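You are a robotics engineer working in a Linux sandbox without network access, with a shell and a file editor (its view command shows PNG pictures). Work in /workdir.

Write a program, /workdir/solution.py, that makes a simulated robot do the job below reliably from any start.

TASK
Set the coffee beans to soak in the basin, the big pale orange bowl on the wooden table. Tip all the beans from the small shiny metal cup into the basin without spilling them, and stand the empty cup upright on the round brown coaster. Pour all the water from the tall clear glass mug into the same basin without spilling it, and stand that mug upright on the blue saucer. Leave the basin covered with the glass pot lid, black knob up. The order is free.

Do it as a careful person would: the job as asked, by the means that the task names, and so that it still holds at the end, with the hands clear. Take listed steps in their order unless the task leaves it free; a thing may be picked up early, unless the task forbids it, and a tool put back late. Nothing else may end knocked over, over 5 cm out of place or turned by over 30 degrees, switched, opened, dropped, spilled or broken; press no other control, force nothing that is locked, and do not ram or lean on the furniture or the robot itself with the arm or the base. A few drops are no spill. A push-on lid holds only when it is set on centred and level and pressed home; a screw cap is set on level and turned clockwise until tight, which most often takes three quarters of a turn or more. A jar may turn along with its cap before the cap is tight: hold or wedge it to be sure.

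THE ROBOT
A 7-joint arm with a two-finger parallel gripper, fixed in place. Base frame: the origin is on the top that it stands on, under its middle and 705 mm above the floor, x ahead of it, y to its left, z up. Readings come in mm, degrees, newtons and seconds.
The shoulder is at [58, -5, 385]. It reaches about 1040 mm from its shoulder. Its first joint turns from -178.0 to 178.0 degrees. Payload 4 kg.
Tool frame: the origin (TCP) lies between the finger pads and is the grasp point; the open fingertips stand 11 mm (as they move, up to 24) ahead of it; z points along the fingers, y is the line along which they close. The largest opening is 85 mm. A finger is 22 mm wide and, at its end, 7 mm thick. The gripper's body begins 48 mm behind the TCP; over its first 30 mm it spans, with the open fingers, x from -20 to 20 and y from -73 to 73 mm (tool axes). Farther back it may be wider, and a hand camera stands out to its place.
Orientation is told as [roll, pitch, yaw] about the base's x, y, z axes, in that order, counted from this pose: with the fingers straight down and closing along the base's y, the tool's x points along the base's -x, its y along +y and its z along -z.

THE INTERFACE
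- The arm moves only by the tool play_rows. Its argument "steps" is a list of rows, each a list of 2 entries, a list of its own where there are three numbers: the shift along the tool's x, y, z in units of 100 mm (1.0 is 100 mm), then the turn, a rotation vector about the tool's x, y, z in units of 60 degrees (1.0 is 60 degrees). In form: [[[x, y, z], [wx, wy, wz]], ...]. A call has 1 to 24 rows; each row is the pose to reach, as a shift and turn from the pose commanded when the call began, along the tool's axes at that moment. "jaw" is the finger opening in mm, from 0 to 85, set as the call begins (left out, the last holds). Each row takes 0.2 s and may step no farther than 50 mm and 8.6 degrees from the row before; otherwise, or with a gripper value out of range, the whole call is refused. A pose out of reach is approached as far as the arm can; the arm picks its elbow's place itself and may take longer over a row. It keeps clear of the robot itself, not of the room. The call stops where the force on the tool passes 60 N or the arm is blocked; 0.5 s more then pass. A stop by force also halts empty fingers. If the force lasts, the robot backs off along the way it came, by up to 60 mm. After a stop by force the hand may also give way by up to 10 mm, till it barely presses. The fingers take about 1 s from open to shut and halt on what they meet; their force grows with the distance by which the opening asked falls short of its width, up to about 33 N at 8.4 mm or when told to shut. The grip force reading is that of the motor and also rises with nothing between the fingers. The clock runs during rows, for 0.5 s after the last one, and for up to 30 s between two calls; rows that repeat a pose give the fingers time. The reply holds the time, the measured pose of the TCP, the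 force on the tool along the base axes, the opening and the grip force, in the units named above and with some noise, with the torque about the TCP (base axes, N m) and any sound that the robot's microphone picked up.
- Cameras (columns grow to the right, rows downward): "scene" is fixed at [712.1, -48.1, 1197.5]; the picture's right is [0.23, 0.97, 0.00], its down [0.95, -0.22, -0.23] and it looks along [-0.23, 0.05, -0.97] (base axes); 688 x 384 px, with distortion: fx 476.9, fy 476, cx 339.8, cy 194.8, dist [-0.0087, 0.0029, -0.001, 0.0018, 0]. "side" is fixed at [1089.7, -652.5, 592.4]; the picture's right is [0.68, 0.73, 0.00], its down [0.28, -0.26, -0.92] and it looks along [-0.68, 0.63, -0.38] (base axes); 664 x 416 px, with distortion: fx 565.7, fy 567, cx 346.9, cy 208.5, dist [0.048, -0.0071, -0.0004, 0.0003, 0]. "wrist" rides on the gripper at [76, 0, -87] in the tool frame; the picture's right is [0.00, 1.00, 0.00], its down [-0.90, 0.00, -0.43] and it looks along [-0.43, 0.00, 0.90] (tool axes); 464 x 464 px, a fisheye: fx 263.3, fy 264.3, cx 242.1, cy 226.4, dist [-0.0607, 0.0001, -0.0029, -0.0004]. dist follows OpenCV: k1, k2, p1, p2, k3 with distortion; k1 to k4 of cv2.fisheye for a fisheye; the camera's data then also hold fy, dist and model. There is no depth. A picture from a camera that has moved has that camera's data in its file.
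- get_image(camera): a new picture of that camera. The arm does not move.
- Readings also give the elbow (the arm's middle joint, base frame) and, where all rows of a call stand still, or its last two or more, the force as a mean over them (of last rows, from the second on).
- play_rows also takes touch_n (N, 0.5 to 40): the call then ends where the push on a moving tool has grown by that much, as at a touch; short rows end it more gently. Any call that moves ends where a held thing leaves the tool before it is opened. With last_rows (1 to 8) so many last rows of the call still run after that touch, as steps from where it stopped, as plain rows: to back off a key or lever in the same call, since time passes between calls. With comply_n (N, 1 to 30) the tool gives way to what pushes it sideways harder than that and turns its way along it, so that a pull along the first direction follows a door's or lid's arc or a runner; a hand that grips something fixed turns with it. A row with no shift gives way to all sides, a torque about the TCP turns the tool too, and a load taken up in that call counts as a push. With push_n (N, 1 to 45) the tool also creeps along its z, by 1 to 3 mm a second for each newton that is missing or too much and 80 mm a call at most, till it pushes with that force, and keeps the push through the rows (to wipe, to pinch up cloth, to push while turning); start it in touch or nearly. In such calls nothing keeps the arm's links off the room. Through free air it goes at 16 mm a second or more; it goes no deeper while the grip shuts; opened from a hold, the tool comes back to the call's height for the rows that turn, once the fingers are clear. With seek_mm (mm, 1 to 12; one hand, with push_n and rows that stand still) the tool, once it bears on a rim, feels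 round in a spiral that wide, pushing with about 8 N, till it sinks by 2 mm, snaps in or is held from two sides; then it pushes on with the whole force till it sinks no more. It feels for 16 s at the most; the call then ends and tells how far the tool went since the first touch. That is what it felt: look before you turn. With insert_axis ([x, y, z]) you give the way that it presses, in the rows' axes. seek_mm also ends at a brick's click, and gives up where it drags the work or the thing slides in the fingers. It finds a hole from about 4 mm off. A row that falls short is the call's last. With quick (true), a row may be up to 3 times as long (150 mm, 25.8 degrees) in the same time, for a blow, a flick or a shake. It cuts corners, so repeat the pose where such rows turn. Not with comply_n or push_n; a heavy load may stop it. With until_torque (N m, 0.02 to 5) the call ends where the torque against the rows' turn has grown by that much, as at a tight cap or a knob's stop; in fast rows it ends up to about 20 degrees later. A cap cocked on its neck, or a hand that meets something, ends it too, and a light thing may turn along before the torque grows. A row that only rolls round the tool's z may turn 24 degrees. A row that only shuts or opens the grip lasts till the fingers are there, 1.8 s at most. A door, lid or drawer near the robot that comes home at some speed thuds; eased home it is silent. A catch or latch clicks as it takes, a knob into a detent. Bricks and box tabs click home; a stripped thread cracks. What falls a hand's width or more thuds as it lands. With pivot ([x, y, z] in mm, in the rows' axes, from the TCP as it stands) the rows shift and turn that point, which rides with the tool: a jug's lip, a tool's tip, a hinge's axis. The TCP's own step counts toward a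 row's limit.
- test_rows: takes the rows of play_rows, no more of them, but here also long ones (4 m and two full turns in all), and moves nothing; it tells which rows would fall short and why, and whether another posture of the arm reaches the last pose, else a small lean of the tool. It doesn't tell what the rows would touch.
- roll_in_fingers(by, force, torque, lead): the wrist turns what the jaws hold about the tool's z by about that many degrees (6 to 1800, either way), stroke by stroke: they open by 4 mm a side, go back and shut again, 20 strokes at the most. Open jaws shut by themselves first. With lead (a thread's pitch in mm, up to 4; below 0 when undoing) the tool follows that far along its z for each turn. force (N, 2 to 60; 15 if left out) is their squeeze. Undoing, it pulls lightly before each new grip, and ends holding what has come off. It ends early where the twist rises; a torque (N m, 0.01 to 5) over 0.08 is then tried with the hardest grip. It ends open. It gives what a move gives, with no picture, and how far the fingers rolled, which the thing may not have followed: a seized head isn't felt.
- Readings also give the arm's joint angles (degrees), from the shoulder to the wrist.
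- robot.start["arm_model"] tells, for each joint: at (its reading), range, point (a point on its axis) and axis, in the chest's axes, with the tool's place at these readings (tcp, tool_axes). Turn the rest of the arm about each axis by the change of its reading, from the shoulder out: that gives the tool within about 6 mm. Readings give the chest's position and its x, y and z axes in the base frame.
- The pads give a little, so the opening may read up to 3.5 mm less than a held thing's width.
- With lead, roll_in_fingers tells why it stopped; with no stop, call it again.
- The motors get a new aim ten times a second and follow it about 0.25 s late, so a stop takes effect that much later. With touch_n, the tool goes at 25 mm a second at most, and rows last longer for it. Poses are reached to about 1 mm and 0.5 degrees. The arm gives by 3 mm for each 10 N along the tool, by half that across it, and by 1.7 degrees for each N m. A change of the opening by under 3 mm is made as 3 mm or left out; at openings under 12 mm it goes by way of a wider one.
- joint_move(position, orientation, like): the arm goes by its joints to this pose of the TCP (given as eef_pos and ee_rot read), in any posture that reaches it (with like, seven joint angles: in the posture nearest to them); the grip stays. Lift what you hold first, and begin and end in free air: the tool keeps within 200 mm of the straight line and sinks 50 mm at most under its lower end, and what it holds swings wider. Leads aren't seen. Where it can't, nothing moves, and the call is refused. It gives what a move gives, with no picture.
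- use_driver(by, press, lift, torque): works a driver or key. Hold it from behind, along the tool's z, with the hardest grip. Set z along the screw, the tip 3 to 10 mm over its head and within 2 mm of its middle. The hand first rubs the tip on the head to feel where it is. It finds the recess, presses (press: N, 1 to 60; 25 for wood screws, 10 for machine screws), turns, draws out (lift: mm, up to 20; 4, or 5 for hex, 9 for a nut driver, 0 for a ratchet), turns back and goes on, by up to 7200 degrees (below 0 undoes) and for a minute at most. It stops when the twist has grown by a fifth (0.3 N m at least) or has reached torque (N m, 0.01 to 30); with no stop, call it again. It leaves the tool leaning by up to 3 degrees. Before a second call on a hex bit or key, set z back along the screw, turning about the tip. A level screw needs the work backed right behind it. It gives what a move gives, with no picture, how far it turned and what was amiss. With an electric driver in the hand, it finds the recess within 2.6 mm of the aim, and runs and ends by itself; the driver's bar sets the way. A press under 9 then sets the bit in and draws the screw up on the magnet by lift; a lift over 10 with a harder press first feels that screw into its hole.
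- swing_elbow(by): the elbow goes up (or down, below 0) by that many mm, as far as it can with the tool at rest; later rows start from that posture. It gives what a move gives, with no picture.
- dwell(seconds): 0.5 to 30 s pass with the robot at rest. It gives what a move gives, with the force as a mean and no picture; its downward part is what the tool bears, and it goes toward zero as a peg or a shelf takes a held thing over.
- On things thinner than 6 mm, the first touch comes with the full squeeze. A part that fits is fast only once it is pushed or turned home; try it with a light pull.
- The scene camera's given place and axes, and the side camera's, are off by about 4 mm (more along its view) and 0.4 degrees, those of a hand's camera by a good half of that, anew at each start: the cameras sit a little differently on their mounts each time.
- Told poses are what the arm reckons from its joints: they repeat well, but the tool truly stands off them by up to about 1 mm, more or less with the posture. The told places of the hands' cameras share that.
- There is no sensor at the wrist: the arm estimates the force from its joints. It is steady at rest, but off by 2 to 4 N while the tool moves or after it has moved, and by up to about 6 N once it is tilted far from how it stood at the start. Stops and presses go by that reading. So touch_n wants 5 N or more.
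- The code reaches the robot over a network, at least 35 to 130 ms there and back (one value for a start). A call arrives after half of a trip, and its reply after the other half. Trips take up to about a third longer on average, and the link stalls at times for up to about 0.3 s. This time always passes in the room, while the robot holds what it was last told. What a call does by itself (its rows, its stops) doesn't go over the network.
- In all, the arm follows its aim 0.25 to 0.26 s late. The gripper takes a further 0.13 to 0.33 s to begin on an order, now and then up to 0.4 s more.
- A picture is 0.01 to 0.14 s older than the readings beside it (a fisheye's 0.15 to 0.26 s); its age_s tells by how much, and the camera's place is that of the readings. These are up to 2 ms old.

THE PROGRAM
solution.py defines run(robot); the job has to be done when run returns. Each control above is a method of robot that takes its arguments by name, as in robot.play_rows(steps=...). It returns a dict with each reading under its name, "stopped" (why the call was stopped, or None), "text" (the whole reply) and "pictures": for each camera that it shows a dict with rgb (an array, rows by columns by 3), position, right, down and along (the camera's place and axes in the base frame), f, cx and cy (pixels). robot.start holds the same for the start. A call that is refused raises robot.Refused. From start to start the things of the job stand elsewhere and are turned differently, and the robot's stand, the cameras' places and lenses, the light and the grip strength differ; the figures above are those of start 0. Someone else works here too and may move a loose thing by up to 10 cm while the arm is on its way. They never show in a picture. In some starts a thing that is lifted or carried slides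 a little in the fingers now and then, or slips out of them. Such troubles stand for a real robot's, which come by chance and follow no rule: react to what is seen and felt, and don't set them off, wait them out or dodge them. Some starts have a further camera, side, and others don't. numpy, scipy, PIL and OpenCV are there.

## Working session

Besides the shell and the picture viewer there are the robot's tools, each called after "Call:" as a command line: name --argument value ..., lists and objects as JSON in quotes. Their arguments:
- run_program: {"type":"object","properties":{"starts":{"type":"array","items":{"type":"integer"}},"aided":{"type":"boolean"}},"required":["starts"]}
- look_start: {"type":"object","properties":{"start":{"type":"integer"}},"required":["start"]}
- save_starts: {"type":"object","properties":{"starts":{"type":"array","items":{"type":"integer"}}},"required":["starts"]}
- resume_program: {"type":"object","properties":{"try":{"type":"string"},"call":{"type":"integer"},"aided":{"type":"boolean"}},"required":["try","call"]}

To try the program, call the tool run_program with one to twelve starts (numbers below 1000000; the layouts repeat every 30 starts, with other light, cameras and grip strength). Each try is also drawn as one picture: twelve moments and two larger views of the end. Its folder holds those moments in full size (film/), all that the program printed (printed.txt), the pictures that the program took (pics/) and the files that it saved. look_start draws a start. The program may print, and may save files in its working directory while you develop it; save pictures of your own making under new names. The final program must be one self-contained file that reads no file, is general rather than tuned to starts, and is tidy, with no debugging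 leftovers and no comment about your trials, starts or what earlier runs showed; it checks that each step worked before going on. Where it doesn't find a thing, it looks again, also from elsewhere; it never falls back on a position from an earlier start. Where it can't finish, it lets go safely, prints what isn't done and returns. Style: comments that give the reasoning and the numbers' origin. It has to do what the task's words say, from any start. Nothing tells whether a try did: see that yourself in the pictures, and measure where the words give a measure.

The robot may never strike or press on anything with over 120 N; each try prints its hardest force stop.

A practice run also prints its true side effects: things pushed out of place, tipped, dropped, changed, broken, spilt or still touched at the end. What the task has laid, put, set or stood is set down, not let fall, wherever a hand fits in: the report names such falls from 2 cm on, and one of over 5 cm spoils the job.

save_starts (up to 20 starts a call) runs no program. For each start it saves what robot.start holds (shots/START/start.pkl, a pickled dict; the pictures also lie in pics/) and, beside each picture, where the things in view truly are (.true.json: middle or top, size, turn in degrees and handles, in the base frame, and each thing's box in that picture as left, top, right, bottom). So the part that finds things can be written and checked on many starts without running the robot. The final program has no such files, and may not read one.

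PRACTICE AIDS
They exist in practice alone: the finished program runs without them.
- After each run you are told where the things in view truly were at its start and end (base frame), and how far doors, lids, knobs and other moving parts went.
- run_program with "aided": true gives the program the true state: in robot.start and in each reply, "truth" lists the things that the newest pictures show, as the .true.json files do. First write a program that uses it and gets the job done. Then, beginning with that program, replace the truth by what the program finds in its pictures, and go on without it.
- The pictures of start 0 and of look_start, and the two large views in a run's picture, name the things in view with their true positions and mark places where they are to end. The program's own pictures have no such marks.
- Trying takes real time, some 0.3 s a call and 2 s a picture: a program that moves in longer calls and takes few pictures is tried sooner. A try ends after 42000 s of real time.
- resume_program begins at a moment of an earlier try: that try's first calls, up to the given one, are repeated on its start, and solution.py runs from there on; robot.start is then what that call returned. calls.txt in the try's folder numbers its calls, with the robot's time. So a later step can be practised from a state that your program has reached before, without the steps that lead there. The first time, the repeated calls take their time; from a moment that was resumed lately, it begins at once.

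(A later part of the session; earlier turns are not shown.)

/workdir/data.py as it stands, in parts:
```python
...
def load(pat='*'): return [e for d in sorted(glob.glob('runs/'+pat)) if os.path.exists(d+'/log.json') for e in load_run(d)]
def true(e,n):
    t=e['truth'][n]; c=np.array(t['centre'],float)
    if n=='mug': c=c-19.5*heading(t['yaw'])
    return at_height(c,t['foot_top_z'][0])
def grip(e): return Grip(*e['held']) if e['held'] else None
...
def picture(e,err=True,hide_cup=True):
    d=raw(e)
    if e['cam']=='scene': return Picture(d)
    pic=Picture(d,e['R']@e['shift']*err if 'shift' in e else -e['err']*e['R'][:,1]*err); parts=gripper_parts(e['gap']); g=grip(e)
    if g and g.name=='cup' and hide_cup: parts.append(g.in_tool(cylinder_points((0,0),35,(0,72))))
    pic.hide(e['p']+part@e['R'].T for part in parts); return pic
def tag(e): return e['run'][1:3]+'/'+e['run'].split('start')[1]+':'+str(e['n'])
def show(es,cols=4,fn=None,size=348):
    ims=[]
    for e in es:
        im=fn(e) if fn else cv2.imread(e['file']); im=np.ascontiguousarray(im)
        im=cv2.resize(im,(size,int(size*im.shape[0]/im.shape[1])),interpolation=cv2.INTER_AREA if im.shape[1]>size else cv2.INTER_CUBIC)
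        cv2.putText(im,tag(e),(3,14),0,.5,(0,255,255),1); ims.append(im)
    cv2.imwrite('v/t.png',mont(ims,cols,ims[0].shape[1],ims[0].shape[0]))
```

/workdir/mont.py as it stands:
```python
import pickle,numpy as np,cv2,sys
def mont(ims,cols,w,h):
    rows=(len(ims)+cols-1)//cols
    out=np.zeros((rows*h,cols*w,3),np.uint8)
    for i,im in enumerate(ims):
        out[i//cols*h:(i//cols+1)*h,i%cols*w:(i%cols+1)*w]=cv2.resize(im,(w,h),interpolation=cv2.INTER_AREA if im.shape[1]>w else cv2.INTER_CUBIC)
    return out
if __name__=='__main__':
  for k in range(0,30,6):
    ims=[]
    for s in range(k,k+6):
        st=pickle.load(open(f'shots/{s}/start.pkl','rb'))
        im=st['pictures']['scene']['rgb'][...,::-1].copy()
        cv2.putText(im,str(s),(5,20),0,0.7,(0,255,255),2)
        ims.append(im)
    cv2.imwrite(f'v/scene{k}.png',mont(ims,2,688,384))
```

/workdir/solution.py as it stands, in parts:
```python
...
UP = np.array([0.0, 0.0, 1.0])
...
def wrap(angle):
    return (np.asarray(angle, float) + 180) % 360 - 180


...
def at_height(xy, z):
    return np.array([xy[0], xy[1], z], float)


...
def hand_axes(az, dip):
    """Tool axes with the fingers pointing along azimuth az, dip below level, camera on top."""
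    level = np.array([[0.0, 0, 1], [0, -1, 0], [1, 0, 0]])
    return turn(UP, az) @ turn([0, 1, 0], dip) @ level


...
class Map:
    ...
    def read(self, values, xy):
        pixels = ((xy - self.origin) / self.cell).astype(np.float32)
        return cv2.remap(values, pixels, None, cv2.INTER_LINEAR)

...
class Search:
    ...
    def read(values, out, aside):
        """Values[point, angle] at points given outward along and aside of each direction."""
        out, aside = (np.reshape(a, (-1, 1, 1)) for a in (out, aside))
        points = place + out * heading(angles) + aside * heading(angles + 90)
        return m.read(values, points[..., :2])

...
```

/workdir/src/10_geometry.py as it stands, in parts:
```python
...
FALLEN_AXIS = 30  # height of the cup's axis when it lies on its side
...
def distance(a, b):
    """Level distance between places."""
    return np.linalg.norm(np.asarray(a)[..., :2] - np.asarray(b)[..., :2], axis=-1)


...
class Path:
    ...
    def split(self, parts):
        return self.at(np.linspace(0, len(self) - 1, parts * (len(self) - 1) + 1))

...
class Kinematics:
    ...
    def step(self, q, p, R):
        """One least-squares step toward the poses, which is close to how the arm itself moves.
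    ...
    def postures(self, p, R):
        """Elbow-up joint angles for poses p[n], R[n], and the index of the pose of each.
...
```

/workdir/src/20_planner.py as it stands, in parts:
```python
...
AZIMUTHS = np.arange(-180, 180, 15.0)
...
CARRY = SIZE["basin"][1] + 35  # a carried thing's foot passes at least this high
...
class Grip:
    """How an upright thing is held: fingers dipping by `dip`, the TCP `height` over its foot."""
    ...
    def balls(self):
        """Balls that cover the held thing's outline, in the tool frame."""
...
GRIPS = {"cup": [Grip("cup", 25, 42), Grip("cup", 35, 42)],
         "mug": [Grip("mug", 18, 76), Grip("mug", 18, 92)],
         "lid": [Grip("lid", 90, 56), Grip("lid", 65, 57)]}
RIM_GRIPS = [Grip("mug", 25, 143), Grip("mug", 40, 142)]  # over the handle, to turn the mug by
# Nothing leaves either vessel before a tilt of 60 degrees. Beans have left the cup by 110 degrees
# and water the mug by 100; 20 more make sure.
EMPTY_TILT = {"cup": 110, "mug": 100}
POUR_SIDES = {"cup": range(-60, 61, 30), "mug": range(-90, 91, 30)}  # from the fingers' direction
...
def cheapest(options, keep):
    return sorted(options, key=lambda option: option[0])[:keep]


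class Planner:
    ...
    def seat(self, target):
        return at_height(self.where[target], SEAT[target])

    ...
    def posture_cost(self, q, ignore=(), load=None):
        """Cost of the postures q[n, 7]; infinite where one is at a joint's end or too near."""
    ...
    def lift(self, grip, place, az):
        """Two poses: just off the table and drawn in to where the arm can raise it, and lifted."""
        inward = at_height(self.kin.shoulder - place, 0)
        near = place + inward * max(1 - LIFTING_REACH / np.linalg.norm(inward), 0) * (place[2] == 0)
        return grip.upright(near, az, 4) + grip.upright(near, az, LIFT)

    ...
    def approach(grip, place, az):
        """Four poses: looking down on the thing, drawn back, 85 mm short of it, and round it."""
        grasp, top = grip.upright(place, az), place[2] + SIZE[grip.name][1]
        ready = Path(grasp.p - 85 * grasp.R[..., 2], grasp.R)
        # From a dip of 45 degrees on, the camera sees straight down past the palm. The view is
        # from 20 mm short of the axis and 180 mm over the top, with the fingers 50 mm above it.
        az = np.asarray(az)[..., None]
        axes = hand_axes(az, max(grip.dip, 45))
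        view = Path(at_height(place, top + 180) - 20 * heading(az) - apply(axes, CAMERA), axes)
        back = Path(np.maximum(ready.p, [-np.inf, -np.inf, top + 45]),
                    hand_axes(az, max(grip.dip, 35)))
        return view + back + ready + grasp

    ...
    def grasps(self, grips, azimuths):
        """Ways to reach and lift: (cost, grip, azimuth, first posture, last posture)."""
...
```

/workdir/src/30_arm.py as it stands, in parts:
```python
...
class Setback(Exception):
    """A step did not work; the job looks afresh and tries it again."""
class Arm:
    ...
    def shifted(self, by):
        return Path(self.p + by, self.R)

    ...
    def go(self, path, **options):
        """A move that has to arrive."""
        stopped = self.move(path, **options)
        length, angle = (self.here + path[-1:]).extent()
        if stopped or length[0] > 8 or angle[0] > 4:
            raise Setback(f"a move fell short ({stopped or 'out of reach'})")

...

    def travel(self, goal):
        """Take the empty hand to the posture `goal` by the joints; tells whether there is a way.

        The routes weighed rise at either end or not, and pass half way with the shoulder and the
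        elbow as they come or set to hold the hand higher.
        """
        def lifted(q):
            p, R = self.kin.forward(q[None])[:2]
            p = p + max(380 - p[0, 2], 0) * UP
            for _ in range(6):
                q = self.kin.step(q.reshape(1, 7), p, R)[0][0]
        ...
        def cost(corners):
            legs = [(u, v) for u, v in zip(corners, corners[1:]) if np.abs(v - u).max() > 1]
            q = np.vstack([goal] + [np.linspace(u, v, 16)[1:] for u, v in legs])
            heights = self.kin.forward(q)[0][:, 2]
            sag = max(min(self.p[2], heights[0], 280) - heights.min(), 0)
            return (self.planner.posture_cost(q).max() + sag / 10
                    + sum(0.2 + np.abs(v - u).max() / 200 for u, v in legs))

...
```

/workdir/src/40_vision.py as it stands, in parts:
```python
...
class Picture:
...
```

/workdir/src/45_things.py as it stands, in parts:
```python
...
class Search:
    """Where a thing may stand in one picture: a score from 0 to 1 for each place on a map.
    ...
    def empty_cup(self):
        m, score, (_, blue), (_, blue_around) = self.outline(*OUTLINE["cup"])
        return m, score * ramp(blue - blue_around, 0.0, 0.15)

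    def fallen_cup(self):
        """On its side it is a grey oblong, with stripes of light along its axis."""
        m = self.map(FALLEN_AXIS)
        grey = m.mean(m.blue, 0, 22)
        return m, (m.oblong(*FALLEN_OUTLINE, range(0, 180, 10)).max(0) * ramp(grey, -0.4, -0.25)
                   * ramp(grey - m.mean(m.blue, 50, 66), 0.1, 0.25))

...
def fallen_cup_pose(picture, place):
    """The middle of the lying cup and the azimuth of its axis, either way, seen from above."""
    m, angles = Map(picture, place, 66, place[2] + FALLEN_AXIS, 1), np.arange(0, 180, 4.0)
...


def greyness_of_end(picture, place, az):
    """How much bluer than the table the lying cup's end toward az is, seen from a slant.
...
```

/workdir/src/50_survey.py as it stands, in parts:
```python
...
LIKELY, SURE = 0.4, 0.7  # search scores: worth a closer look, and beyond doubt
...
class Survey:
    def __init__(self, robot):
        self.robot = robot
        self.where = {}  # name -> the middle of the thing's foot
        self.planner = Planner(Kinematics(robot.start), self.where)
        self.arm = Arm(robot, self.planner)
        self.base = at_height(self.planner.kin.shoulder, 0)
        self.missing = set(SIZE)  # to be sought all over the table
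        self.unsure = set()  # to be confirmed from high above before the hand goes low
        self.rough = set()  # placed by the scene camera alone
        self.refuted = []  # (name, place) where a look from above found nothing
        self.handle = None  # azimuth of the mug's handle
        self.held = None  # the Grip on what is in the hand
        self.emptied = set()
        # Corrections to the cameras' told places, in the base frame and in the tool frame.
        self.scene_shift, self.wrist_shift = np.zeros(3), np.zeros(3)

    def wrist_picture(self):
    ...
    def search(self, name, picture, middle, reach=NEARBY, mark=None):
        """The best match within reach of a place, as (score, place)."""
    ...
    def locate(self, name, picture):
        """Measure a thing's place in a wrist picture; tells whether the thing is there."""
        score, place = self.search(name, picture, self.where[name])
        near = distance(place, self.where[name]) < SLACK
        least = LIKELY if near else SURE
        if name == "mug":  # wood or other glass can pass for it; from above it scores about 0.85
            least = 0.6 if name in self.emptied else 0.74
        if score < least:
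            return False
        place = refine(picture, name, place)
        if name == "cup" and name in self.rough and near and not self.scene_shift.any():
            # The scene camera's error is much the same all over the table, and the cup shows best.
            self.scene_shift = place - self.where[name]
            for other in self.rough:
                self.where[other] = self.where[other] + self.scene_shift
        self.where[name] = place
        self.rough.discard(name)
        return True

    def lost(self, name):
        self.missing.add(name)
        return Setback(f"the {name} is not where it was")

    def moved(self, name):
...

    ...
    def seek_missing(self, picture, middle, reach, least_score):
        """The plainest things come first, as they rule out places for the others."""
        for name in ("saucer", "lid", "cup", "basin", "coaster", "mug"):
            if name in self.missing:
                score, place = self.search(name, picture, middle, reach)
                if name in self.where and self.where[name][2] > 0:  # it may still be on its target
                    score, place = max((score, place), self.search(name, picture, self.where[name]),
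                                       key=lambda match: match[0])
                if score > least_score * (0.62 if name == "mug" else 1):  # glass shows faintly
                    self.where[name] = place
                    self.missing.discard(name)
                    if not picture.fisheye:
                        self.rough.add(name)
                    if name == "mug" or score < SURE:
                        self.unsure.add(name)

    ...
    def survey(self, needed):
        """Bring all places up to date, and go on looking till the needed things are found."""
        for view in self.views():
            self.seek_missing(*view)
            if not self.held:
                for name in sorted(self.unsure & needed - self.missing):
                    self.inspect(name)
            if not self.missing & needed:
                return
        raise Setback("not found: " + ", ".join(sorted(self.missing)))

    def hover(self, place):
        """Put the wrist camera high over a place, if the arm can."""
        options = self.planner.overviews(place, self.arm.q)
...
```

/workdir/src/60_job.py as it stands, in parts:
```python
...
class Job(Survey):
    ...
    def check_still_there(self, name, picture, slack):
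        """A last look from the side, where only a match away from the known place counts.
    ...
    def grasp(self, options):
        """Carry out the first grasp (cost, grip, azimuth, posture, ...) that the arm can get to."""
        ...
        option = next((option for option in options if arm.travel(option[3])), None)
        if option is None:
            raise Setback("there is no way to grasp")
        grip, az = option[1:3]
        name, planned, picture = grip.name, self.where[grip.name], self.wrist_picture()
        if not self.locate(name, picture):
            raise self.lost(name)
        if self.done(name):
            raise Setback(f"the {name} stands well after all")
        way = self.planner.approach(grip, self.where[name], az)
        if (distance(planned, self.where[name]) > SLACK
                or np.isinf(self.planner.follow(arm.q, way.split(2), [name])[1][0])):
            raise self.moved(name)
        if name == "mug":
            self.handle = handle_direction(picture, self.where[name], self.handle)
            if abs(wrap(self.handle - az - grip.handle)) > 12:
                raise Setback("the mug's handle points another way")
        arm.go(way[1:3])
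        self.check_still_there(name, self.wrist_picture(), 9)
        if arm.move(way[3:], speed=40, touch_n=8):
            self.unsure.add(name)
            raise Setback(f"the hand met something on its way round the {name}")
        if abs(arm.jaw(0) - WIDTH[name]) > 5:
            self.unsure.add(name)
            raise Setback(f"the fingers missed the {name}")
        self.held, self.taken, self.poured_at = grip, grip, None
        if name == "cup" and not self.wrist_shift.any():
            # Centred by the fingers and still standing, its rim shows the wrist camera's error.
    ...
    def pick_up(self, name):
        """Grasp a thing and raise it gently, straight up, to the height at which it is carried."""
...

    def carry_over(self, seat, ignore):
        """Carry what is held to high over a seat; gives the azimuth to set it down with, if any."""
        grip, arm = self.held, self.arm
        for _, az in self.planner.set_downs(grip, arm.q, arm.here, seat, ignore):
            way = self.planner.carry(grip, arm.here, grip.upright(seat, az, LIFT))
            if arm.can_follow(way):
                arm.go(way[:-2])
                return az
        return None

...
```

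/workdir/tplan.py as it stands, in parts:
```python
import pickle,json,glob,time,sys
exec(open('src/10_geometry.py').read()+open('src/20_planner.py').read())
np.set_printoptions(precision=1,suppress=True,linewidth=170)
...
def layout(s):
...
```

```bash
cd /workdir && cat > t19.py <<'E'
from data import *
# upright emptied cup in wrist pictures taken with an empty hand: both scores
rows=[]
for e in load('01*'):
    if 'cup' not in e['emptied'] or e['cam']!='wrist' or e['held'] or 'cup' not in e['truth']: continue
    c=true(e,'cup'); pos=np.array(e['pos'])
    if distance(pos,c)>120 or e['truth']['cup']['tilt']>10: continue
    p=picture(e); s=Search(p,c,125+53)
    m,a=s.empty_cup(); a[distance(m.xy,c)>125]=0; m2,b=s.fallen_cup(); b[distance(m2.xy,c)>125]=0
    rows.append((float(b.max()),float(a.max()),tag(e),e['who'][1:],(pos-c).round().tolist()))
rows.sort(reverse=True); print(len(rows))
for r in rows[:12]: print('fallen %.2f upright %.2f'%r[:2],*r[2:])
c=np.array([200,639,0.]); k=0
for f in sorted(glob.glob('runs/016_start304/pics/*wrist.png')):
    n=int(f.split('/')[-1][:3])
    j=json.load(open(f[:-4]+'.json')); j['rgb']=cv2.imread(f)[...,::-1]; p=Picture(j)
    if n<60 or distance(p.position,c)>250 or k>8: continue
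    k+=1; s=Search(p,c,178); m,a=s.empty_cup(); a[distance(m.xy,c)>125]=0; m2,b=s.fallen_cup(); b[distance(m2.xy,c)>125]=0
    print(n,(p.position-c).round(),'fallen %.2f upright %.2f'%(b.max(),a.max()))
E
OMP_NUM_THREADS=1 python3 t19.py
```

```text
41
fallen 0.52 upright 0.94 13/59:36 ['put_on_target', 'errand'] [25.0, 90.0, 205.0]
fallen 0.51 upright 0.96 13/61:39 ['put_on_target', 'errand'] [25.0, 95.0, 205.0]
fallen 0.51 upright 0.95 13/57:38 ['put_on_target', 'errand'] [91.0, 26.0, 204.0]
fallen 0.50 upright 0.94 13/40:40 ['put_on_target', 'errand'] [93.0, 25.0, 205.0]
fallen 0.49 upright 0.95 10/49:40 ['put_on_target', 'errand'] [24.0, 95.0, 204.0]
fallen 0.49 upright 0.96 10/33:42 ['put_on_target', 'errand'] [81.0, 49.0, 204.0]
fallen 0.48 upright 0.95 10/1:42 ['put_on_target', 'errand'] [27.0, 97.0, 204.0]
fallen 0.46 upright 0.93 10/14:39 ['put_on_target', 'errand'] [23.0, 90.0, 204.0]
fallen 0.45 upright 0.95 14/64:45 ['put_on_target', 'errand'] [0.0, -100.0, 206.0]
fallen 0.45 upright 0.94 13/62:38 ['put_on_target', 'errand'] [102.0, 1.0, 206.0]
fallen 0.45 upright 0.96 13/45:37 ['put_on_target', 'errand'] [-1.0, 99.0, 205.0]
fallen 0.44 upright 0.95 10/38:43 ['put_on_target', 'errand'] [66.0, -67.0, 204.0]
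61 [ 118. -106.  204.] fallen 0.31 upright 0.95
67 [117. -36. 277.] fallen 0.28 upright 0.62
77 [ 40.  71. 431.] fallen 0.67 upright 0.40
85 [  6. -18. 432.] fallen 0.71 upright 0.32
90 [192. -20. 431.] fallen 0.65 upright 0.39
95 [-225.   58.  431.] fallen 0.21 upright 0.42
124 [182. -18. 431.] fallen 0.40 upright 0.37
128 [-224.   58.  431.] fallen 0.40 upright 0.30
155 [182. -18. 431.] fallen 0.41 upright 0.34
```

```bash
cd /workdir && python3 - <<'E'
import glob,json,cv2
from mont import mont
d='runs/016_start304'
ims=[]
for n in (77,85,90,95,124,128,155,67):
    f=glob.glob(d+'/pics/%03d_wrist.png'%n)[0]
    im=cv2.imread(f); cv2.putText(im,str(n),(3,14),0,.5,(0,255,255),1); ims.append(im)
cv2.imwrite('v/t.png',mont(ims,4,464,464))
E
```

```text
(no output)
```

View /workdir/v/t.png

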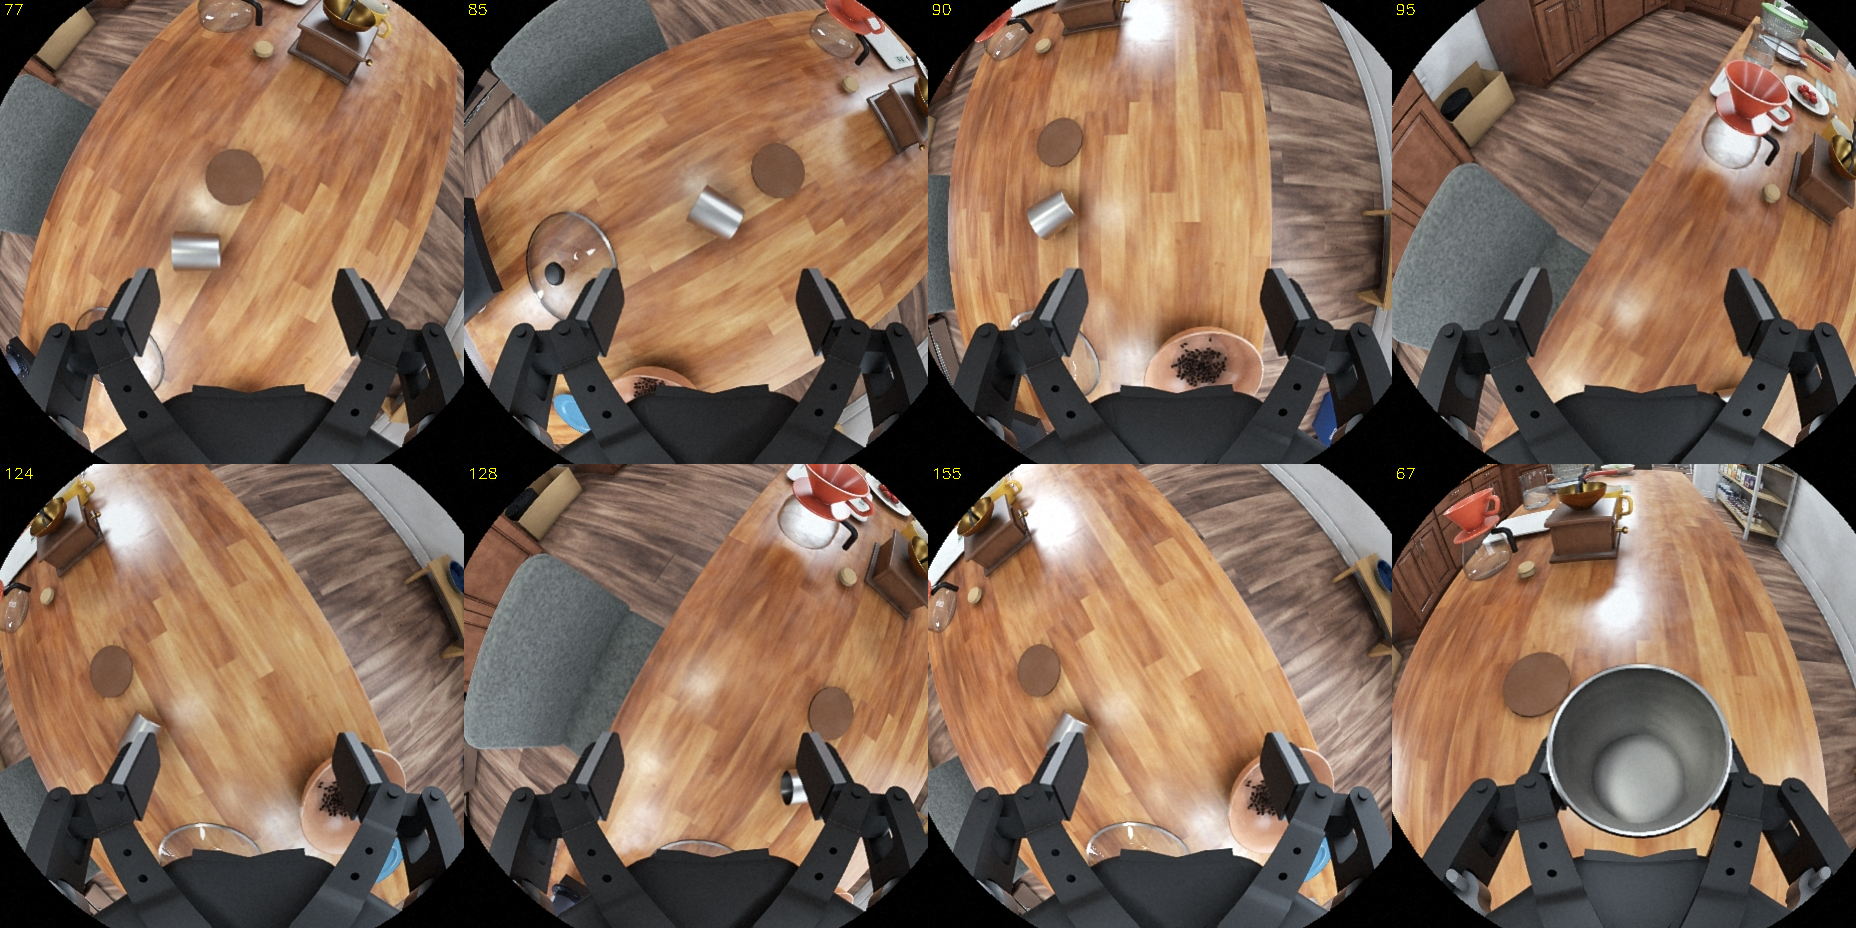

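```bash
cd /workdir && python3 - <<'E'
def sub(f,a,b):
    s=open(f).read(); assert s.count(a)==1,(f,a,s.count(a)); open(f,'w').write(s.replace(a,b))
P,A,S,J='src/20_planner.py','src/30_arm.py','src/50_survey.py','src/60_job.py'
sub(P,'''RIM_GRIPS = [Grip("mug", 25, 143), Grip("mug", 40, 142)]  # over the handle, to turn the mug by
''','''RIM_GRIPS = [Grip("mug", 25, 143), Grip("mug", 40, 142)]  # over the handle, to turn the mug by
# The cup's first grip, turned by 90 degrees along with a cup that lies with its mouth ahead.
FALLEN_GRIP = Grip("cup", 115, FALLEN_AXIS, ahead=7)
''')
sub(P,"axes = hand_axes(az, max(grip.dip, 45))","axes = hand_axes(az, np.clip(grip.dip, 45, 90))")
sub(A,'''    def travel(self, goal):
        """Take the empty hand to the posture `goal` by the joints; tells whether there is a way.
''','''    def travel(self, goal, ignore=(), load=None):
        """Go to the posture `goal` by the joints, which tilts the hand; tells if there is a way.
''')
sub(A,"self.planner.posture_cost(q).max()","self.planner.posture_cost(q, ignore, load).max()")
sub(S,'''        self.handle = None  # azimuth of the mug's handle
''','''        self.given_up = []  # a thing's name for each whole search that did not find it
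        self.handle = None  # azimuth of the mug's handle
        self.mouth = []  # if the cup lies on its side, the azimuths that its mouth may point to
''')
sub(S,'''        score, place = self.search(name, picture, self.where[name])
        near = distance''','''        score, place = self.search(name, picture, self.where[name])
        if name == "cup" and name in self.emptied and self.locate_fallen_cup(picture, score):
            return True
        near = distance''')
sub(S,'''    def lost(self, name):
''','''    def locate_fallen_cup(self, picture, upright_score):
        """Tells whether the cup lies on its side; it then scores about 0.7, standing up to 0.5."""
        score, place = self.search("cup", picture, self.where["cup"], mark="fallen_cup")
        if score < max(upright_score, 0.55):
            self.mouth = []
            return False
        self.where["cup"], axis = fallen_cup_pose(picture, at_height(place, 0))
        self.mouth = [end + wrap(2 * (axis - end)) / 2 for end in self.mouth or (axis, axis + 180)]
        return True

    def lost(self, name):
''')
sub(S,'''                score, place = self.search(name, picture, middle, reach)
                if name in self.where and self.where[name][2] > 0:  # it may still be on its target
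                    score, place = max((score, place), self.search(name, picture, self.where[name]),
                                       key=lambda match: match[0])
''','''                matches = [self.search(name, picture, middle, reach)]
                if name in self.where and self.where[name][2] > 0:  # it may still be on its target
                    matches.append(self.search(name, picture, self.where[name]))
                if name == "cup" and name in self.emptied:
                    matches.append(self.search(name, picture, middle, reach, "fallen_cup"))
                score, place = max(matches, key=lambda match: match[0])
''')
sub(S,'''if name == "mug" or score < SURE:''','''if name == "mug" or name in self.emptied or score < SURE:''')
sub(S,'''            if not self.missing & needed:
                return
        raise Setback''','''            if not self.missing & needed:
                return
            if all(self.given_up.count(name) >= 3 for name in self.missing & needed):
                break  # after three whole searches in vain, a glance has to do
        self.given_up += self.missing & needed
        raise Setback''')
sub(J,'''            raise Setback(f"the {name} stands well after all")
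''','''            raise Setback(f"the {name} stands well after all")
        if name == "cup" and bool(self.mouth) != (grip is FALLEN_GRIP):
            raise self.moved(name)
        if grip is FALLEN_GRIP:
            az = min(self.mouth, key=lambda end: abs(wrap(end - option[2])))
''')
sub(J,'''        self.check_still_there(name, self.wrist_picture(), 9)
''','''        if grip is not FALLEN_GRIP:
            self.check_still_there(name, self.wrist_picture(), 9)
        elif greyness_of_end(self.wrist_picture(), self.where[name], az) < 0.25:
            self.mouth = [az + 180]
            raise Setback("the lying cup's mouth is at its other end")
''')
sub(J,'''    def carry_over(self, seat, ignore):
''','''    def pick_up_fallen_cup(self):
        """Take the lying cup, and right it on the way to a posture that can set it down."""
        arm, planner = self.arm, self.planner
        self.grasp(planner.grasps([FALLEN_GRIP], np.array(self.mouth)))
        self.held = self.taken = GRIPS["cup"][0]
        self.where["cup"], self.mouth = planner.seat("coaster"), []
        arm.go(arm.shifted(CARRY * UP), speed=40)
        options = [(cost + np.abs(q - arm.q).max() / 100, q)
                   for cost, _, _, q, _ in planner.grasps([self.held], AZIMUTHS)]
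        if not any(arm.travel(q, ["cup"], self.held.balls()) for _, q in cheapest(options, 12)):
            raise Setback("there is no way to right the cup")

    def carry_over(self, seat, ignore):
''')
sub(J,'''        if not self.held:
            self.pick_up(name)
''','''        if name == "cup" and self.mouth:
            self.pick_up_fallen_cup()
        elif not self.held:
            self.pick_up(name)
''')
E
cat > dev/resume304.py <<'E'

_init2=Job.__init__
def _i2(self,robot):
    _init2(self,robot); self.emptied.add('cup'); self.wrist_shift=np.array([1e-3,0,0])
Job.__init__=_i2
E
cat src/*.py dev/harness.py dev/resume304.py > solution.py; python3 -m py_compile solution.py; awk 'length>100' src/*.py; sed -n 50,60p runs/016_start304/calls.txt
```

```text
50 116.0 s play_rows
51 118.0 s play_rows
52 121.3 s play_rows
53 123.5 s play_rows
54 125.0 s play_rows
55 125.1 s get_image
56 128.5 s joint_move
57 128.5 s get_image
58 129.7 s play_rows
59 134.1 s play_rows
60 138.6 s play_rows
```

Call:
resume_program --try "016_start304" --call 54 --aided true

```text
start 304: the program ran to its end; ended at 311 s after 110 calls; force stops 0; side effects: bean cup tipped; picture: runs/017_start304/film.png
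truly, at the start (base frame, mm): cup of coffee beans middle [269.0, 522.0, 35.0], turned -172.0 degrees; popcorn bowl middle [446.0, 376.0, 43.0], turned -176.0 degrees; cork coaster middle [187.0, 770.0, 3.0], turned -174.0 degrees; glass mug middle [424.0, -79.0, 75.0], turned 25.0 degrees; saucer middle [454.0, 125.0, 8.0], turned -40.0 degrees; glass pot lid middle [150.0, 350.0, 28.0], turned -90.0 degrees
truly, at the end (base frame, mm): cup of coffee beans middle [210.0, 633.0, 30.0], turned -79.0 degrees; popcorn bowl middle [444.0, 377.0, 43.0], turned -174.0 degrees; cork coaster middle [187.0, 770.0, 3.0], turned -174.0 degrees; glass mug middle [465.0, 145.0, 80.0], turned 54.0 degrees; saucer middle [454.0, 125.0, 8.0], turned -40.0 degrees; glass pot lid middle [442.0, 375.0, 114.0], turned -89.0 degrees
 288.2 play_ recover [444.7 376.4 259.2] F[-0.6 -2.  -4.3] gap 41.1 33.0 rel [ -0.   -0.9 -32.2] tilt 4 / 0  
    [80] 290.1 play_ carry_over [443.8 376.1 177.1] F[-0.3 -2.7 -3.3] gap 41.1 31.7 rel [  0.2   0.  -32.1] tilt 4 / 0  
  search basin locate confirm score 0.63 off [-4.4  0.2] err [-4.7 -0.8]
    [82] 291.5 play_ come_down [441.9 375.6 173.5] F[ 0.1 -2.4 -3.8] gap 41.1 32.0 rel [  0.   -0.9 -32.5] tilt 4 / 0  
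    [84] 294.6 play_ touch_down [441.5 376.2 152.1] F[-0.3 -2.6 -3.2] gap 41.1 32.5 rel [  0.1  -0.7 -32.1] tilt 4 / 0 stopped in row 13: the force on the tool changed by as much as was asked; the commanded po 
    [85] 296.3 play_ touch_down [441.9 376.6 151.1] F[-0.2 -2.1 -3. ] gap 41.1 32.3 rel [  0.6  -0.7 -32.1] tilt 3 / 1 stopped in row 6: the force on the tool changed by as much as was asked; the commanded pos 
    [86] TRUTH lid moved during play_rows [442.0, 376.0, 119.0] -> [442.0, 375.0, 114.0] yaw -89.0 -89.0 tilt 0
    [86] 299.1 play_ let_go [441.1 375.7 150.2] F[-1.1 -2.2 -1.2] gap 84.8 0.1  
    [87] 301.2 play_ put_on_target [423.3 407.  227.6] F[-0.7 -4.  -1.1] gap 84.8 0.0  
    [88] 302.4 play_ put_on_target [415.5 421.  217.6] F[ 0.9 -3.   0.3] gap 84.8 0.1  
  search lid locate put_on_target score 0.91 off [-5.4 -0.3] err [-5.5  0.3]
    [90] 305.1 joint <genexpr> [455.  180.1 318.9] F[ 0.2 -1.8 -1.1] gap 84.8 0.0  
  search mug locate inspect score 0.80 off [-12.2   0.3] err [-10.7  -0.6]
  handle 54.0 expected 55.0 err 0
  GRASP []
Setback: there is no way to grasp.
  GRASP []
Setback: there is no way to grasp.
  GRASP []
Setback: there is no way to grasp.
  GRASP []
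Setback: there is no way to grasp.
  GRASP []
Setback: there is no way to grasp.
  GRASP []
Setback: there is no way to grasp.
    [99] 307.7 joint <genexpr> [455.  180.5 318.7] F[ 0.1 -1.9 -1.2] gap 84.8 0.2  
  search mug locate inspect score 0.80 off [-7.7 -3.8] err [-6.3 -4.7]
  handle 52.0 expected 54.0 err -2
  GRASP []
Setback: there is no way to grasp.
  GRASP []
Setback: there is no way to grasp.
  GRASP []
Setback: there is no way to grasp.
  GRASP []
Setback: there is no way to grasp.
  GRASP []
Setback: there is no way to grasp.
  GRASP []
Setback: there is no way to grasp.
    [108] 310.4 joint <genexpr> [455.  180.5 318.7] F[ 0.3 -1.8 -1.1] gap 84.8 0.1  
  search mug locate inspect score 0.80 off [-7.3 -3.6] err [-5.9 -4.6]
  handle 52.0 expected 52.0 err -2
Not done: the cup is not on the coaster.
END sim 310.4 calls 110 real 8154 cpu 42
```

```bash
cd /workdir; ls runs | tail -3; head -60 runs/017_start304/printed.txt | cut -c1-220; grep -n "FALLEN_GRIP\|self.mouth" src/*.py | cut -c1-140
```

```text
016_start322
016_start323
017_start304
  search saucer seek_missing survey score 0.98 off [385.4 132.9] err [-8.7  8. ]
  search lid seek_missing survey score 0.85 off [ 82.2 355.7] err [-7.9  5.8]
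  search cup seek_missing survey score 0.59 off [333.1 -74.2] err [ 183.  -707.1]
  search cup seek_missing survey score 0.50 off [149.3 639. ] err [-0.8  6.1]
  search basin seek_missing survey score 0.40 off [522.3 214.1] err [ 136.2 -161.8]
  search coaster seek_missing survey score 0.83 off [118.5 772.7] err [-8.6  2.8]
  search mug seek_missing survey score 0.47 off [339.  -74.5] err [-7.5 12.9]
    [2] 131.8 joint travel [533.7 243.5 283.7] F[-0.3  1.7 -1.3] gap 85.2 0.0  
    [3] 134.1 joint travel [ 372.2 -120.   319.3] F[ 0.5  0.7 -1.1] gap 85.2 0.1  
  search mug locate inspect score 0.87 off [  8.5 -17.7] err [ 1.  -4.9]
  handle 24.0 expected None err -1
    [5] 135.4 play_ rise [ 372.8 -119.4  339.6] F[-0.7  0.4 -1.1] gap 85.2 0.3  
    [6] 138.0 play_ views [365.8 137.1 340. ] F[ 0.4 -0.7 -0.4] gap 85.2 0.1  
  search cup seek_missing survey score 0.35 off [962.9 373.5] err [ 812.8 -259.4]
  search cup seek_missing survey score 0.76 off [148.9 640. ] err [-1.2  7.1]
  search basin seek_missing survey score 0.92 off [375.3 381. ] err [-10.8   5.1]
    [8] 143.6 joint <genexpr> [253.6 614.2 319.1] F[ 0.3  0.  -0.3] gap 85.2 0.1  
  search cup locate inspect score 0.28 off [8.3 1.2] err [7.1 8.3]
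  search cup locate_fallen_cup locate score 0.77 off [ 2.6 -3.3] err [1.4 3.9]
  GRASP []
Setback: there is no way to grasp.
  GRASP []
Setback: there is no way to grasp.
  GRASP []
Setback: there is no way to grasp.
  GRASP []
Setback: there is no way to grasp.
  GRASP []
Setback: there is no way to grasp.
  GRASP []
Setback: there is no way to grasp.
  GRASP [(6.3, 'mug', 18, 92, -50.0, 74), (6.3, 'mug', 18, 92, -40.0, 64)]
    [16] 153.8 joint travel [549.3 196.5 241.9] F[-0.4  1.9 -0.4] gap 85.2 0.0  
    [17] 157.2 joint travel [403.9 -98.4 214.9] F[ 0.5  2.1 -1.1] gap 85.2 0.1  
  search mug locate grasp score 0.85 off [-0.5 -3.2] err [ 0.5 -2.9]
  handle 26.0 expected 24.0 err 1
    [19] 159.6 play_ grasp [ 385.2 -166.6  118.1] F[ 0.   3.5 -1.1] gap 85.2 0.1  
  search mug check_still_there grasp score 0.85 off [ 0.3 -0.2] err [ 1.4 -2.2]
    [21] 163.9 play_ grasp [407.7 -89.5  91.7] F[-1.3  1.7 -2.3] gap 85.2 0.1  
    [22] 166.3 play_ grasp [407.4 -89.2  92.4] F[-2.8  3.9 -1.8] gap 76.8 32.5  
  shifts [0. 0. 0.] [0. 0. 0.]
    [23] 170.5 play_ pick_up [407.1 -89.4 212.9] F[-0.4  3.3 -9.4] gap 76.8 32.0 rel [ 14.9 -14.3 -16.9] tilt 0 / 0  
  fit [ 1.9  0.5 -0.5  2.9] dip 18 height 92 ahead 0
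    [26] 176.8 play_ pour [491.5 348.8 211.9] F[ 0.3  2.3 -7.7] gap 76.8 32.0 rel [ 14.8 -14.8 -23.9] tilt 3 / 0  
    [27] 179.4 play_ confirm [500.8 266.7 242.7] F[-1.   1.5 -6.4] gap 76.8 31.7 rel [ 14.  -14.8 -23.7] tilt 42 / 45  
  fit [-7.1  1.5 -2.9  4.7] dip 18 height 92 ahead 0
  search basin locate confirm score 0.87 off [11.3 -3.7] err [0.5 1.3]
    [29] 183.8 play_ confirm [491.6 349.  211.2] F[-0.2  2.6 -7.3] gap 76.8 31.8 rel [ 14.7 -14.5 -23.2] tilt 2 / 0  
    [30] TRUTH basin moved during play_rows [446.0, 376.0, 43.0] -> [447.0, 375.0, 44.0] yaw -176.0 -175.0 tilt 2
    [30] 187.5 play_ pour [523.4 335.2 157.1] F[-1.5  0.9 -5.5] gap 76.8 32.1 rel [ 17.6 -15.5 -25.2] tilt 44 / 50  
    [31] TRUTH basin moved during get_image [447.0, 375.0, 44.0] -> [442.0, 373.0, 49.0] yaw -175.0 -175.0 tilt 6
  fit [ 1.1  4.1 -4.8  2.3] dip 18 height 98 ahead 5
  search basin check_still_there pour score 0.57 off [19.4  6.3] err [23.9 10.4]
    [32] TRUTH basin moved during play_rows [442.0, 373.0, 49.0] -> [446.0, 375.0, 43.0] yaw -175.0 -175.0 tilt 0
    [32] 195.3 play_ pour [519.4 340.5 140.6] F[-1.  -0.6 -6.2] gap 76.8 32.2 rel [ 16.2 -15.3 -24.8] tilt 79 / 85  
    [33] 200.7 play_ pour [497.8 353.2 153.5] F[-0.4 -1.2 -5.8] gap 76.8 32.2 rel [ 16.8 -15.7 -24.4] tilt 114 / 120  
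    [34] 202.7 dwell pour [497.7 353.3 153.4] F[-0.4 -1.4 -5.8] gap 76.8 31.6 rel [ 16.7 -15.6 -24.6] tilt 114 / 120  
  fit [-5.2  2.6  2.   6.1] dip 18 height 95 ahead 9
    [36] 210.4 play_ pour [497.5 352.1 197.5] F[-0.6  2.5 -6.3] gap 76.8 32.4 rel [ 16.7 -14.7 -24.6] tilt 6 / 0  
    [38] 213.1 play_ carry_over [444.4 136.8 222. ] F[ 0.2  4.6 -5.6] gap 76.8 32.2 rel [ 16.6 -14.7 -25.4] tilt 0 / 6  
src/20_planner.py:76:FALLEN_GRIP = Grip("cup", 115, FALLEN_AXIS, ahead=7)
src/50_survey.py:27:        self.mouth = []  # if the cup lies on its side, the azimuths that its mouth may point to
src/50_survey.py:98:            self.mouth = []
src/50_survey.py:101:        self.mouth = [end + wrap(2 * (axis - end)) / 2 for end in self.mouth or (axis, axis + 180)]
src/60_job.py:102:        if name == "cup" and bool(self.mouth) != (grip is FALLEN_GRIP):
src/60_job.py:104:        if grip is FALLEN_GRIP:
src/60_job.py:105:            az = min(self.mouth, key=lambda end: abs(wrap(end - option[2])))
src/60_job.py:115:        if grip is not FALLEN_GRIP:
src/60_job.py:118:            self.mouth = [az + 180]
src/60_job.py:157:        self.grasp(planner.grasps([FALLEN_GRIP], np.array(self.mouth)))
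src/60_job.py:159:        self.where["cup"], self.mouth = planner.seat("coaster"), []
src/60_job.py:326:        if name == "cup" and self.mouth:
```

```bash
cd /workdir && grep -H "TRUTH basin moved" runs/0{0,1}*/printed.txt | cut -c1-190 | tail -40; cat > t20.py <<'E'
from data import *
import tplan
L=load('017*')
for e in L[:12]: print(e['n'],e['who'],e['held'],e['p'].round(1),{k:np.round(v,1).tolist() for k,v in e['where'].items() if k in('cup','basin')})
start=tplan.layout(4)[0]; kin=Kinematics(start)
e=L[4]; W={k:np.array(v) for k,v in L[5]['where'].items()}; P=Planner(kin,W)
print(kin.limits.T, kin.upper,kin.fore,kin.hand)
for az in (30.,210.):
    azs=np.array([az]); path=P.approach(FALLEN_GRIP,W['cup'],azs)+P.lift(FALLEN_GRIP,W['cup'],azs)
    first,idx=kin.postures(path.p[:,0],path.R[:,0]); print(az,path.p[0].round(),len(first))
    for q in first:
        out=[]; pp=path.split(2)
        q0=q.copy(); q=q[None]
        for i in range(len(pp)):
            for _ in range(3): q,err,eff=kin.step(q,pp.p[:,i],pp.R[:,i])
            out.append('%.1f/%.0f'%(P.posture_cost(q,['cup'])[0],err[0]))
        print(q0.round(),q[0].round(),out)
E
OMP_NUM_THREADS=1 python3 t20.py
```

```text
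runs/017_start304/printed.txt:    [30] TRUTH basin moved during play_rows [446.0, 376.0, 43.0] -> [447.0, 375.0, 44.0] yaw -176.0 -175.0 tilt 2
runs/017_start304/printed.txt:    [31] TRUTH basin moved during get_image [447.0, 375.0, 44.0] -> [442.0, 373.0, 49.0] yaw -175.0 -175.0 tilt 6
runs/017_start304/printed.txt:    [32] TRUTH basin moved during play_rows [442.0, 373.0, 49.0] -> [446.0, 375.0, 43.0] yaw -175.0 -175.0 tilt 0
1 ['scene_picture', 'views', 'survey'] None [250.9 674.5 258.7] {}
4 ['wrist_picture', 'inspect', 'survey'] None [ 372.2 -120.   319.3] {}
7 ['scene_picture', 'views', 'survey'] None [365.8 137.1 340. ] {}
9 ['wrist_picture', 'inspect', 'survey'] None [253.6 614.2 319.1] {'cup': [208.8, 640.1, 0.0], 'basin': [435.2, 381.1, 0.0]}
10 ['scene_picture', 'views', 'survey'] None [253.6 614.2 319.1] {'cup': [211.1, 636.6, 0.0], 'basin': [435.2, 381.1, 0.0]}
11 ['scene_picture', 'views', 'survey'] None [253.6 614.2 319.1] {'cup': [211.1, 636.6, 0.0], 'basin': [435.2, 381.1, 0.0]}
12 ['scene_picture', 'views', 'survey'] None [253.6 614.2 319.1] {'cup': [211.1, 636.6, 0.0], 'basin': [435.2, 381.1, 0.0]}
13 ['scene_picture', 'views', 'survey'] None [253.6 614.2 319.1] {'cup': [211.1, 636.6, 0.0], 'basin': [435.2, 381.1, 0.0]}
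14 ['scene_picture', 'views', 'survey'] None [253.6 614.2 319.1] {'cup': [211.1, 636.6, 0.0], 'basin': [435.2, 381.1, 0.0]}
15 ['scene_picture', 'views', 'survey'] None [253.6 614.2 319.1] {'cup': [211.1, 636.6, 0.0], 'basin': [435.2, 381.1, 0.0]}
18 ['wrist_picture', 'grasp', '_gg'] None [403.9 -98.4 214.9] {'cup': [211.1, 636.6, 0.0], 'basin': [435.2, 381.1, 0.0]}
20 ['wrist_picture', 'grasp', '_gg'] None [ 385.2 -166.6  118.1] {'cup': [211.1, 636.6, 0.0], 'basin': [435.2, 381.1, 0.0]}
[[-175. -126. -175.    2. -175. -117. -175.]
 [ 175.  126.  175.  145.  175.  117.  175.]] 420.7806690967084 314.4361829962576 309.50008077544663
30.0 [[128. 589. 163.]
 [248. 658. 115.]
 [248. 658. 107.]
 [217. 640.  30.]
 [217. 640.  34.]
 [217. 640.  60.]] 5
[104.  57.  42.  73. -39.  65. -28.] [  63.   90.  106.    2. -124.  100.  -50.] ['inf/0', '0.0/2', 'inf/593', 'inf/476', 'inf/303', 'inf/850', 'inf/709', 'inf/132', 'inf/128', 'inf/128', 'inf/130']
[104.  57.  42.  73. 141. -65. 152.] [ -2. -23. -56. 108. -34.  52.  18.] ['inf/0', '0.0/2', 'inf/593', '3.4/592', 'inf/524', 'inf/697', 'inf/958', 'inf/751', 'inf/892', 'inf/713', 'inf/802']
[ 83.  52.  -0.  72.   0.  57. -53.] [ 71.  81.   8.  19. -22. 101. -37.] ['0.0/0', '0.0/2', 'inf/540', 'inf/233', 'inf/126', 'inf/497', 'inf/310', '3.1/157', 'inf/146', 'inf/59', '0.7/334']
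[ 64.  59. -42.  71.  39.  64. -78.] [ 82. 109. -40.   2.  27. 117. -25.] ['0.0/0', '0.0/2', 'inf/699', 'inf/666', 'inf/644', '0.9/380', '0.8/430', 'inf/135', 'inf/39', '3.4/124', 'inf/237']
[  64.   59.  -42.   71. -141.  -64.  102.] [  68.   93.  -43.    4. -153. -103.  138.] ['0.0/0', '0.0/2', 'inf/693', 'inf/657', 'inf/660', 'inf/345', '2.6/196', '0.6/407', 'inf/131', 'inf/37', 'inf/108']
210.0 [[294. 685. 163.]
 [174. 615. 115.]
 [174. 615. 107.]
 [205. 633.  30.]
 [205. 633.  34.]
 [205. 633.  60.]] 5
[ 75.  77.  36.  16. -35.  90. 144.] [108.  68.  41.  80. -33.  29. 144.] ['0.8/0', '0.2/173', 'inf/3', 'inf/0', 'inf/0', 'inf/0', 'inf/0', 'inf/0', 'inf/0', 'inf/0', 'inf/0']
[ 75.  77.  36.  16. 145. -90. -36.] [108.  68.  41.  80. 147. -30. -36.] ['0.8/0', '0.0/177', 'inf/3', 'inf/0', 'inf/0', 'inf/0', 'inf/0', 'inf/0', 'inf/0', 'inf/0', 'inf/0']
[ 71.  77.  -0.  15.   0.  88. 139.] [ 96.  62.  17.  80.  15.  27. 108.] ['1.0/0', '0.0/102', 'inf/4', 'inf/0', 'inf/0', '1.7/0', '0.8/0', '0.6/0', '0.5/0', '0.6/0', '0.7/0']
[ 68.  79. -36.  14.  35.  90. 134.] [ 77.  63. -17.  79.  62.  41.  77.] ['1.1/0', '0.0/155', '0.0/1', '0.0/0', '0.0/0', '0.0/0', '0.8/0', '0.6/0', '0.5/0', '0.0/0', '0.0/0']
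[  68.   79.  -36.   14. -145.  -90.  -46.] [  78.   63.  -17.   79. -118.  -41. -103.] ['1.1/0', '0.0/155', '0.0/1', '0.0/0', '0.0/0', '0.0/0', '0.8/0', '0.6/0', '0.5/0', '0.0/0', '0.0/0']
```

```bash
cd /workdir && python3 - <<'E'
from data import *
L=load('017*'); es=[e for e in L if 24<=e['n']<=35 and e['cam']=='wrist']; show(es,cols=4,size=464)
for e in es: print(e['n'],e['held'],e['truth']['mug'],e['truth']['basin']['centre'])
E
```

```text
24 ['mug', 18.0, 92.0, -50.0, 0.0] {'name': 'glass mug', 'centre': [425.0, -79.0, 196.0], 'size': [117.0, 78.0, 150.0], 'yaw': 24.0, 'tilt': 0, 'foot_top_z': [121.0, 271.0], 'handles': [[472.0, -58.0, 206.0]]} [446.0, 376.0, 43.0]
28 ['mug', 18.0, 92.0, -50.0, 0.0] {'name': 'glass mug', 'centre': [517.0, 268.0, 216.0], 'size': [117.0, 78.0, 150.0], 'yaw': 61.0, 'tilt': 42, 'foot_top_z': [115.0, 317.0], 'handles': [[537.0, 315.0, 202.0]]} [446.0, 376.0, 43.0]
31 ['mug', 18.0, 97.91935565754173, -50.0, 4.919982581222062] {'name': 'glass mug', 'centre': [546.0, 347.0, 135.0], 'size': [117.0, 78.0, 150.0], 'yaw': 69.0, 'tilt': 44, 'foot_top_z': [50.0, 220.0], 'handles': [[558.0, 398.0, 139.0]]} [442.0, 373.0, 49.0]
35 ['mug', 18.0, 95.40536276633605, -50.0, 9.097582339811602] {'name': 'glass mug', 'centre': [530.0, 360.0, 160.0], 'size': [117.0, 78.0, 150.0], 'yaw': 60.0, 'tilt': 114, 'foot_top_z': [85.0, 236.0], 'handles': [[547.0, 408.0, 148.0]]} [446.0, 375.0, 43.0]
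```

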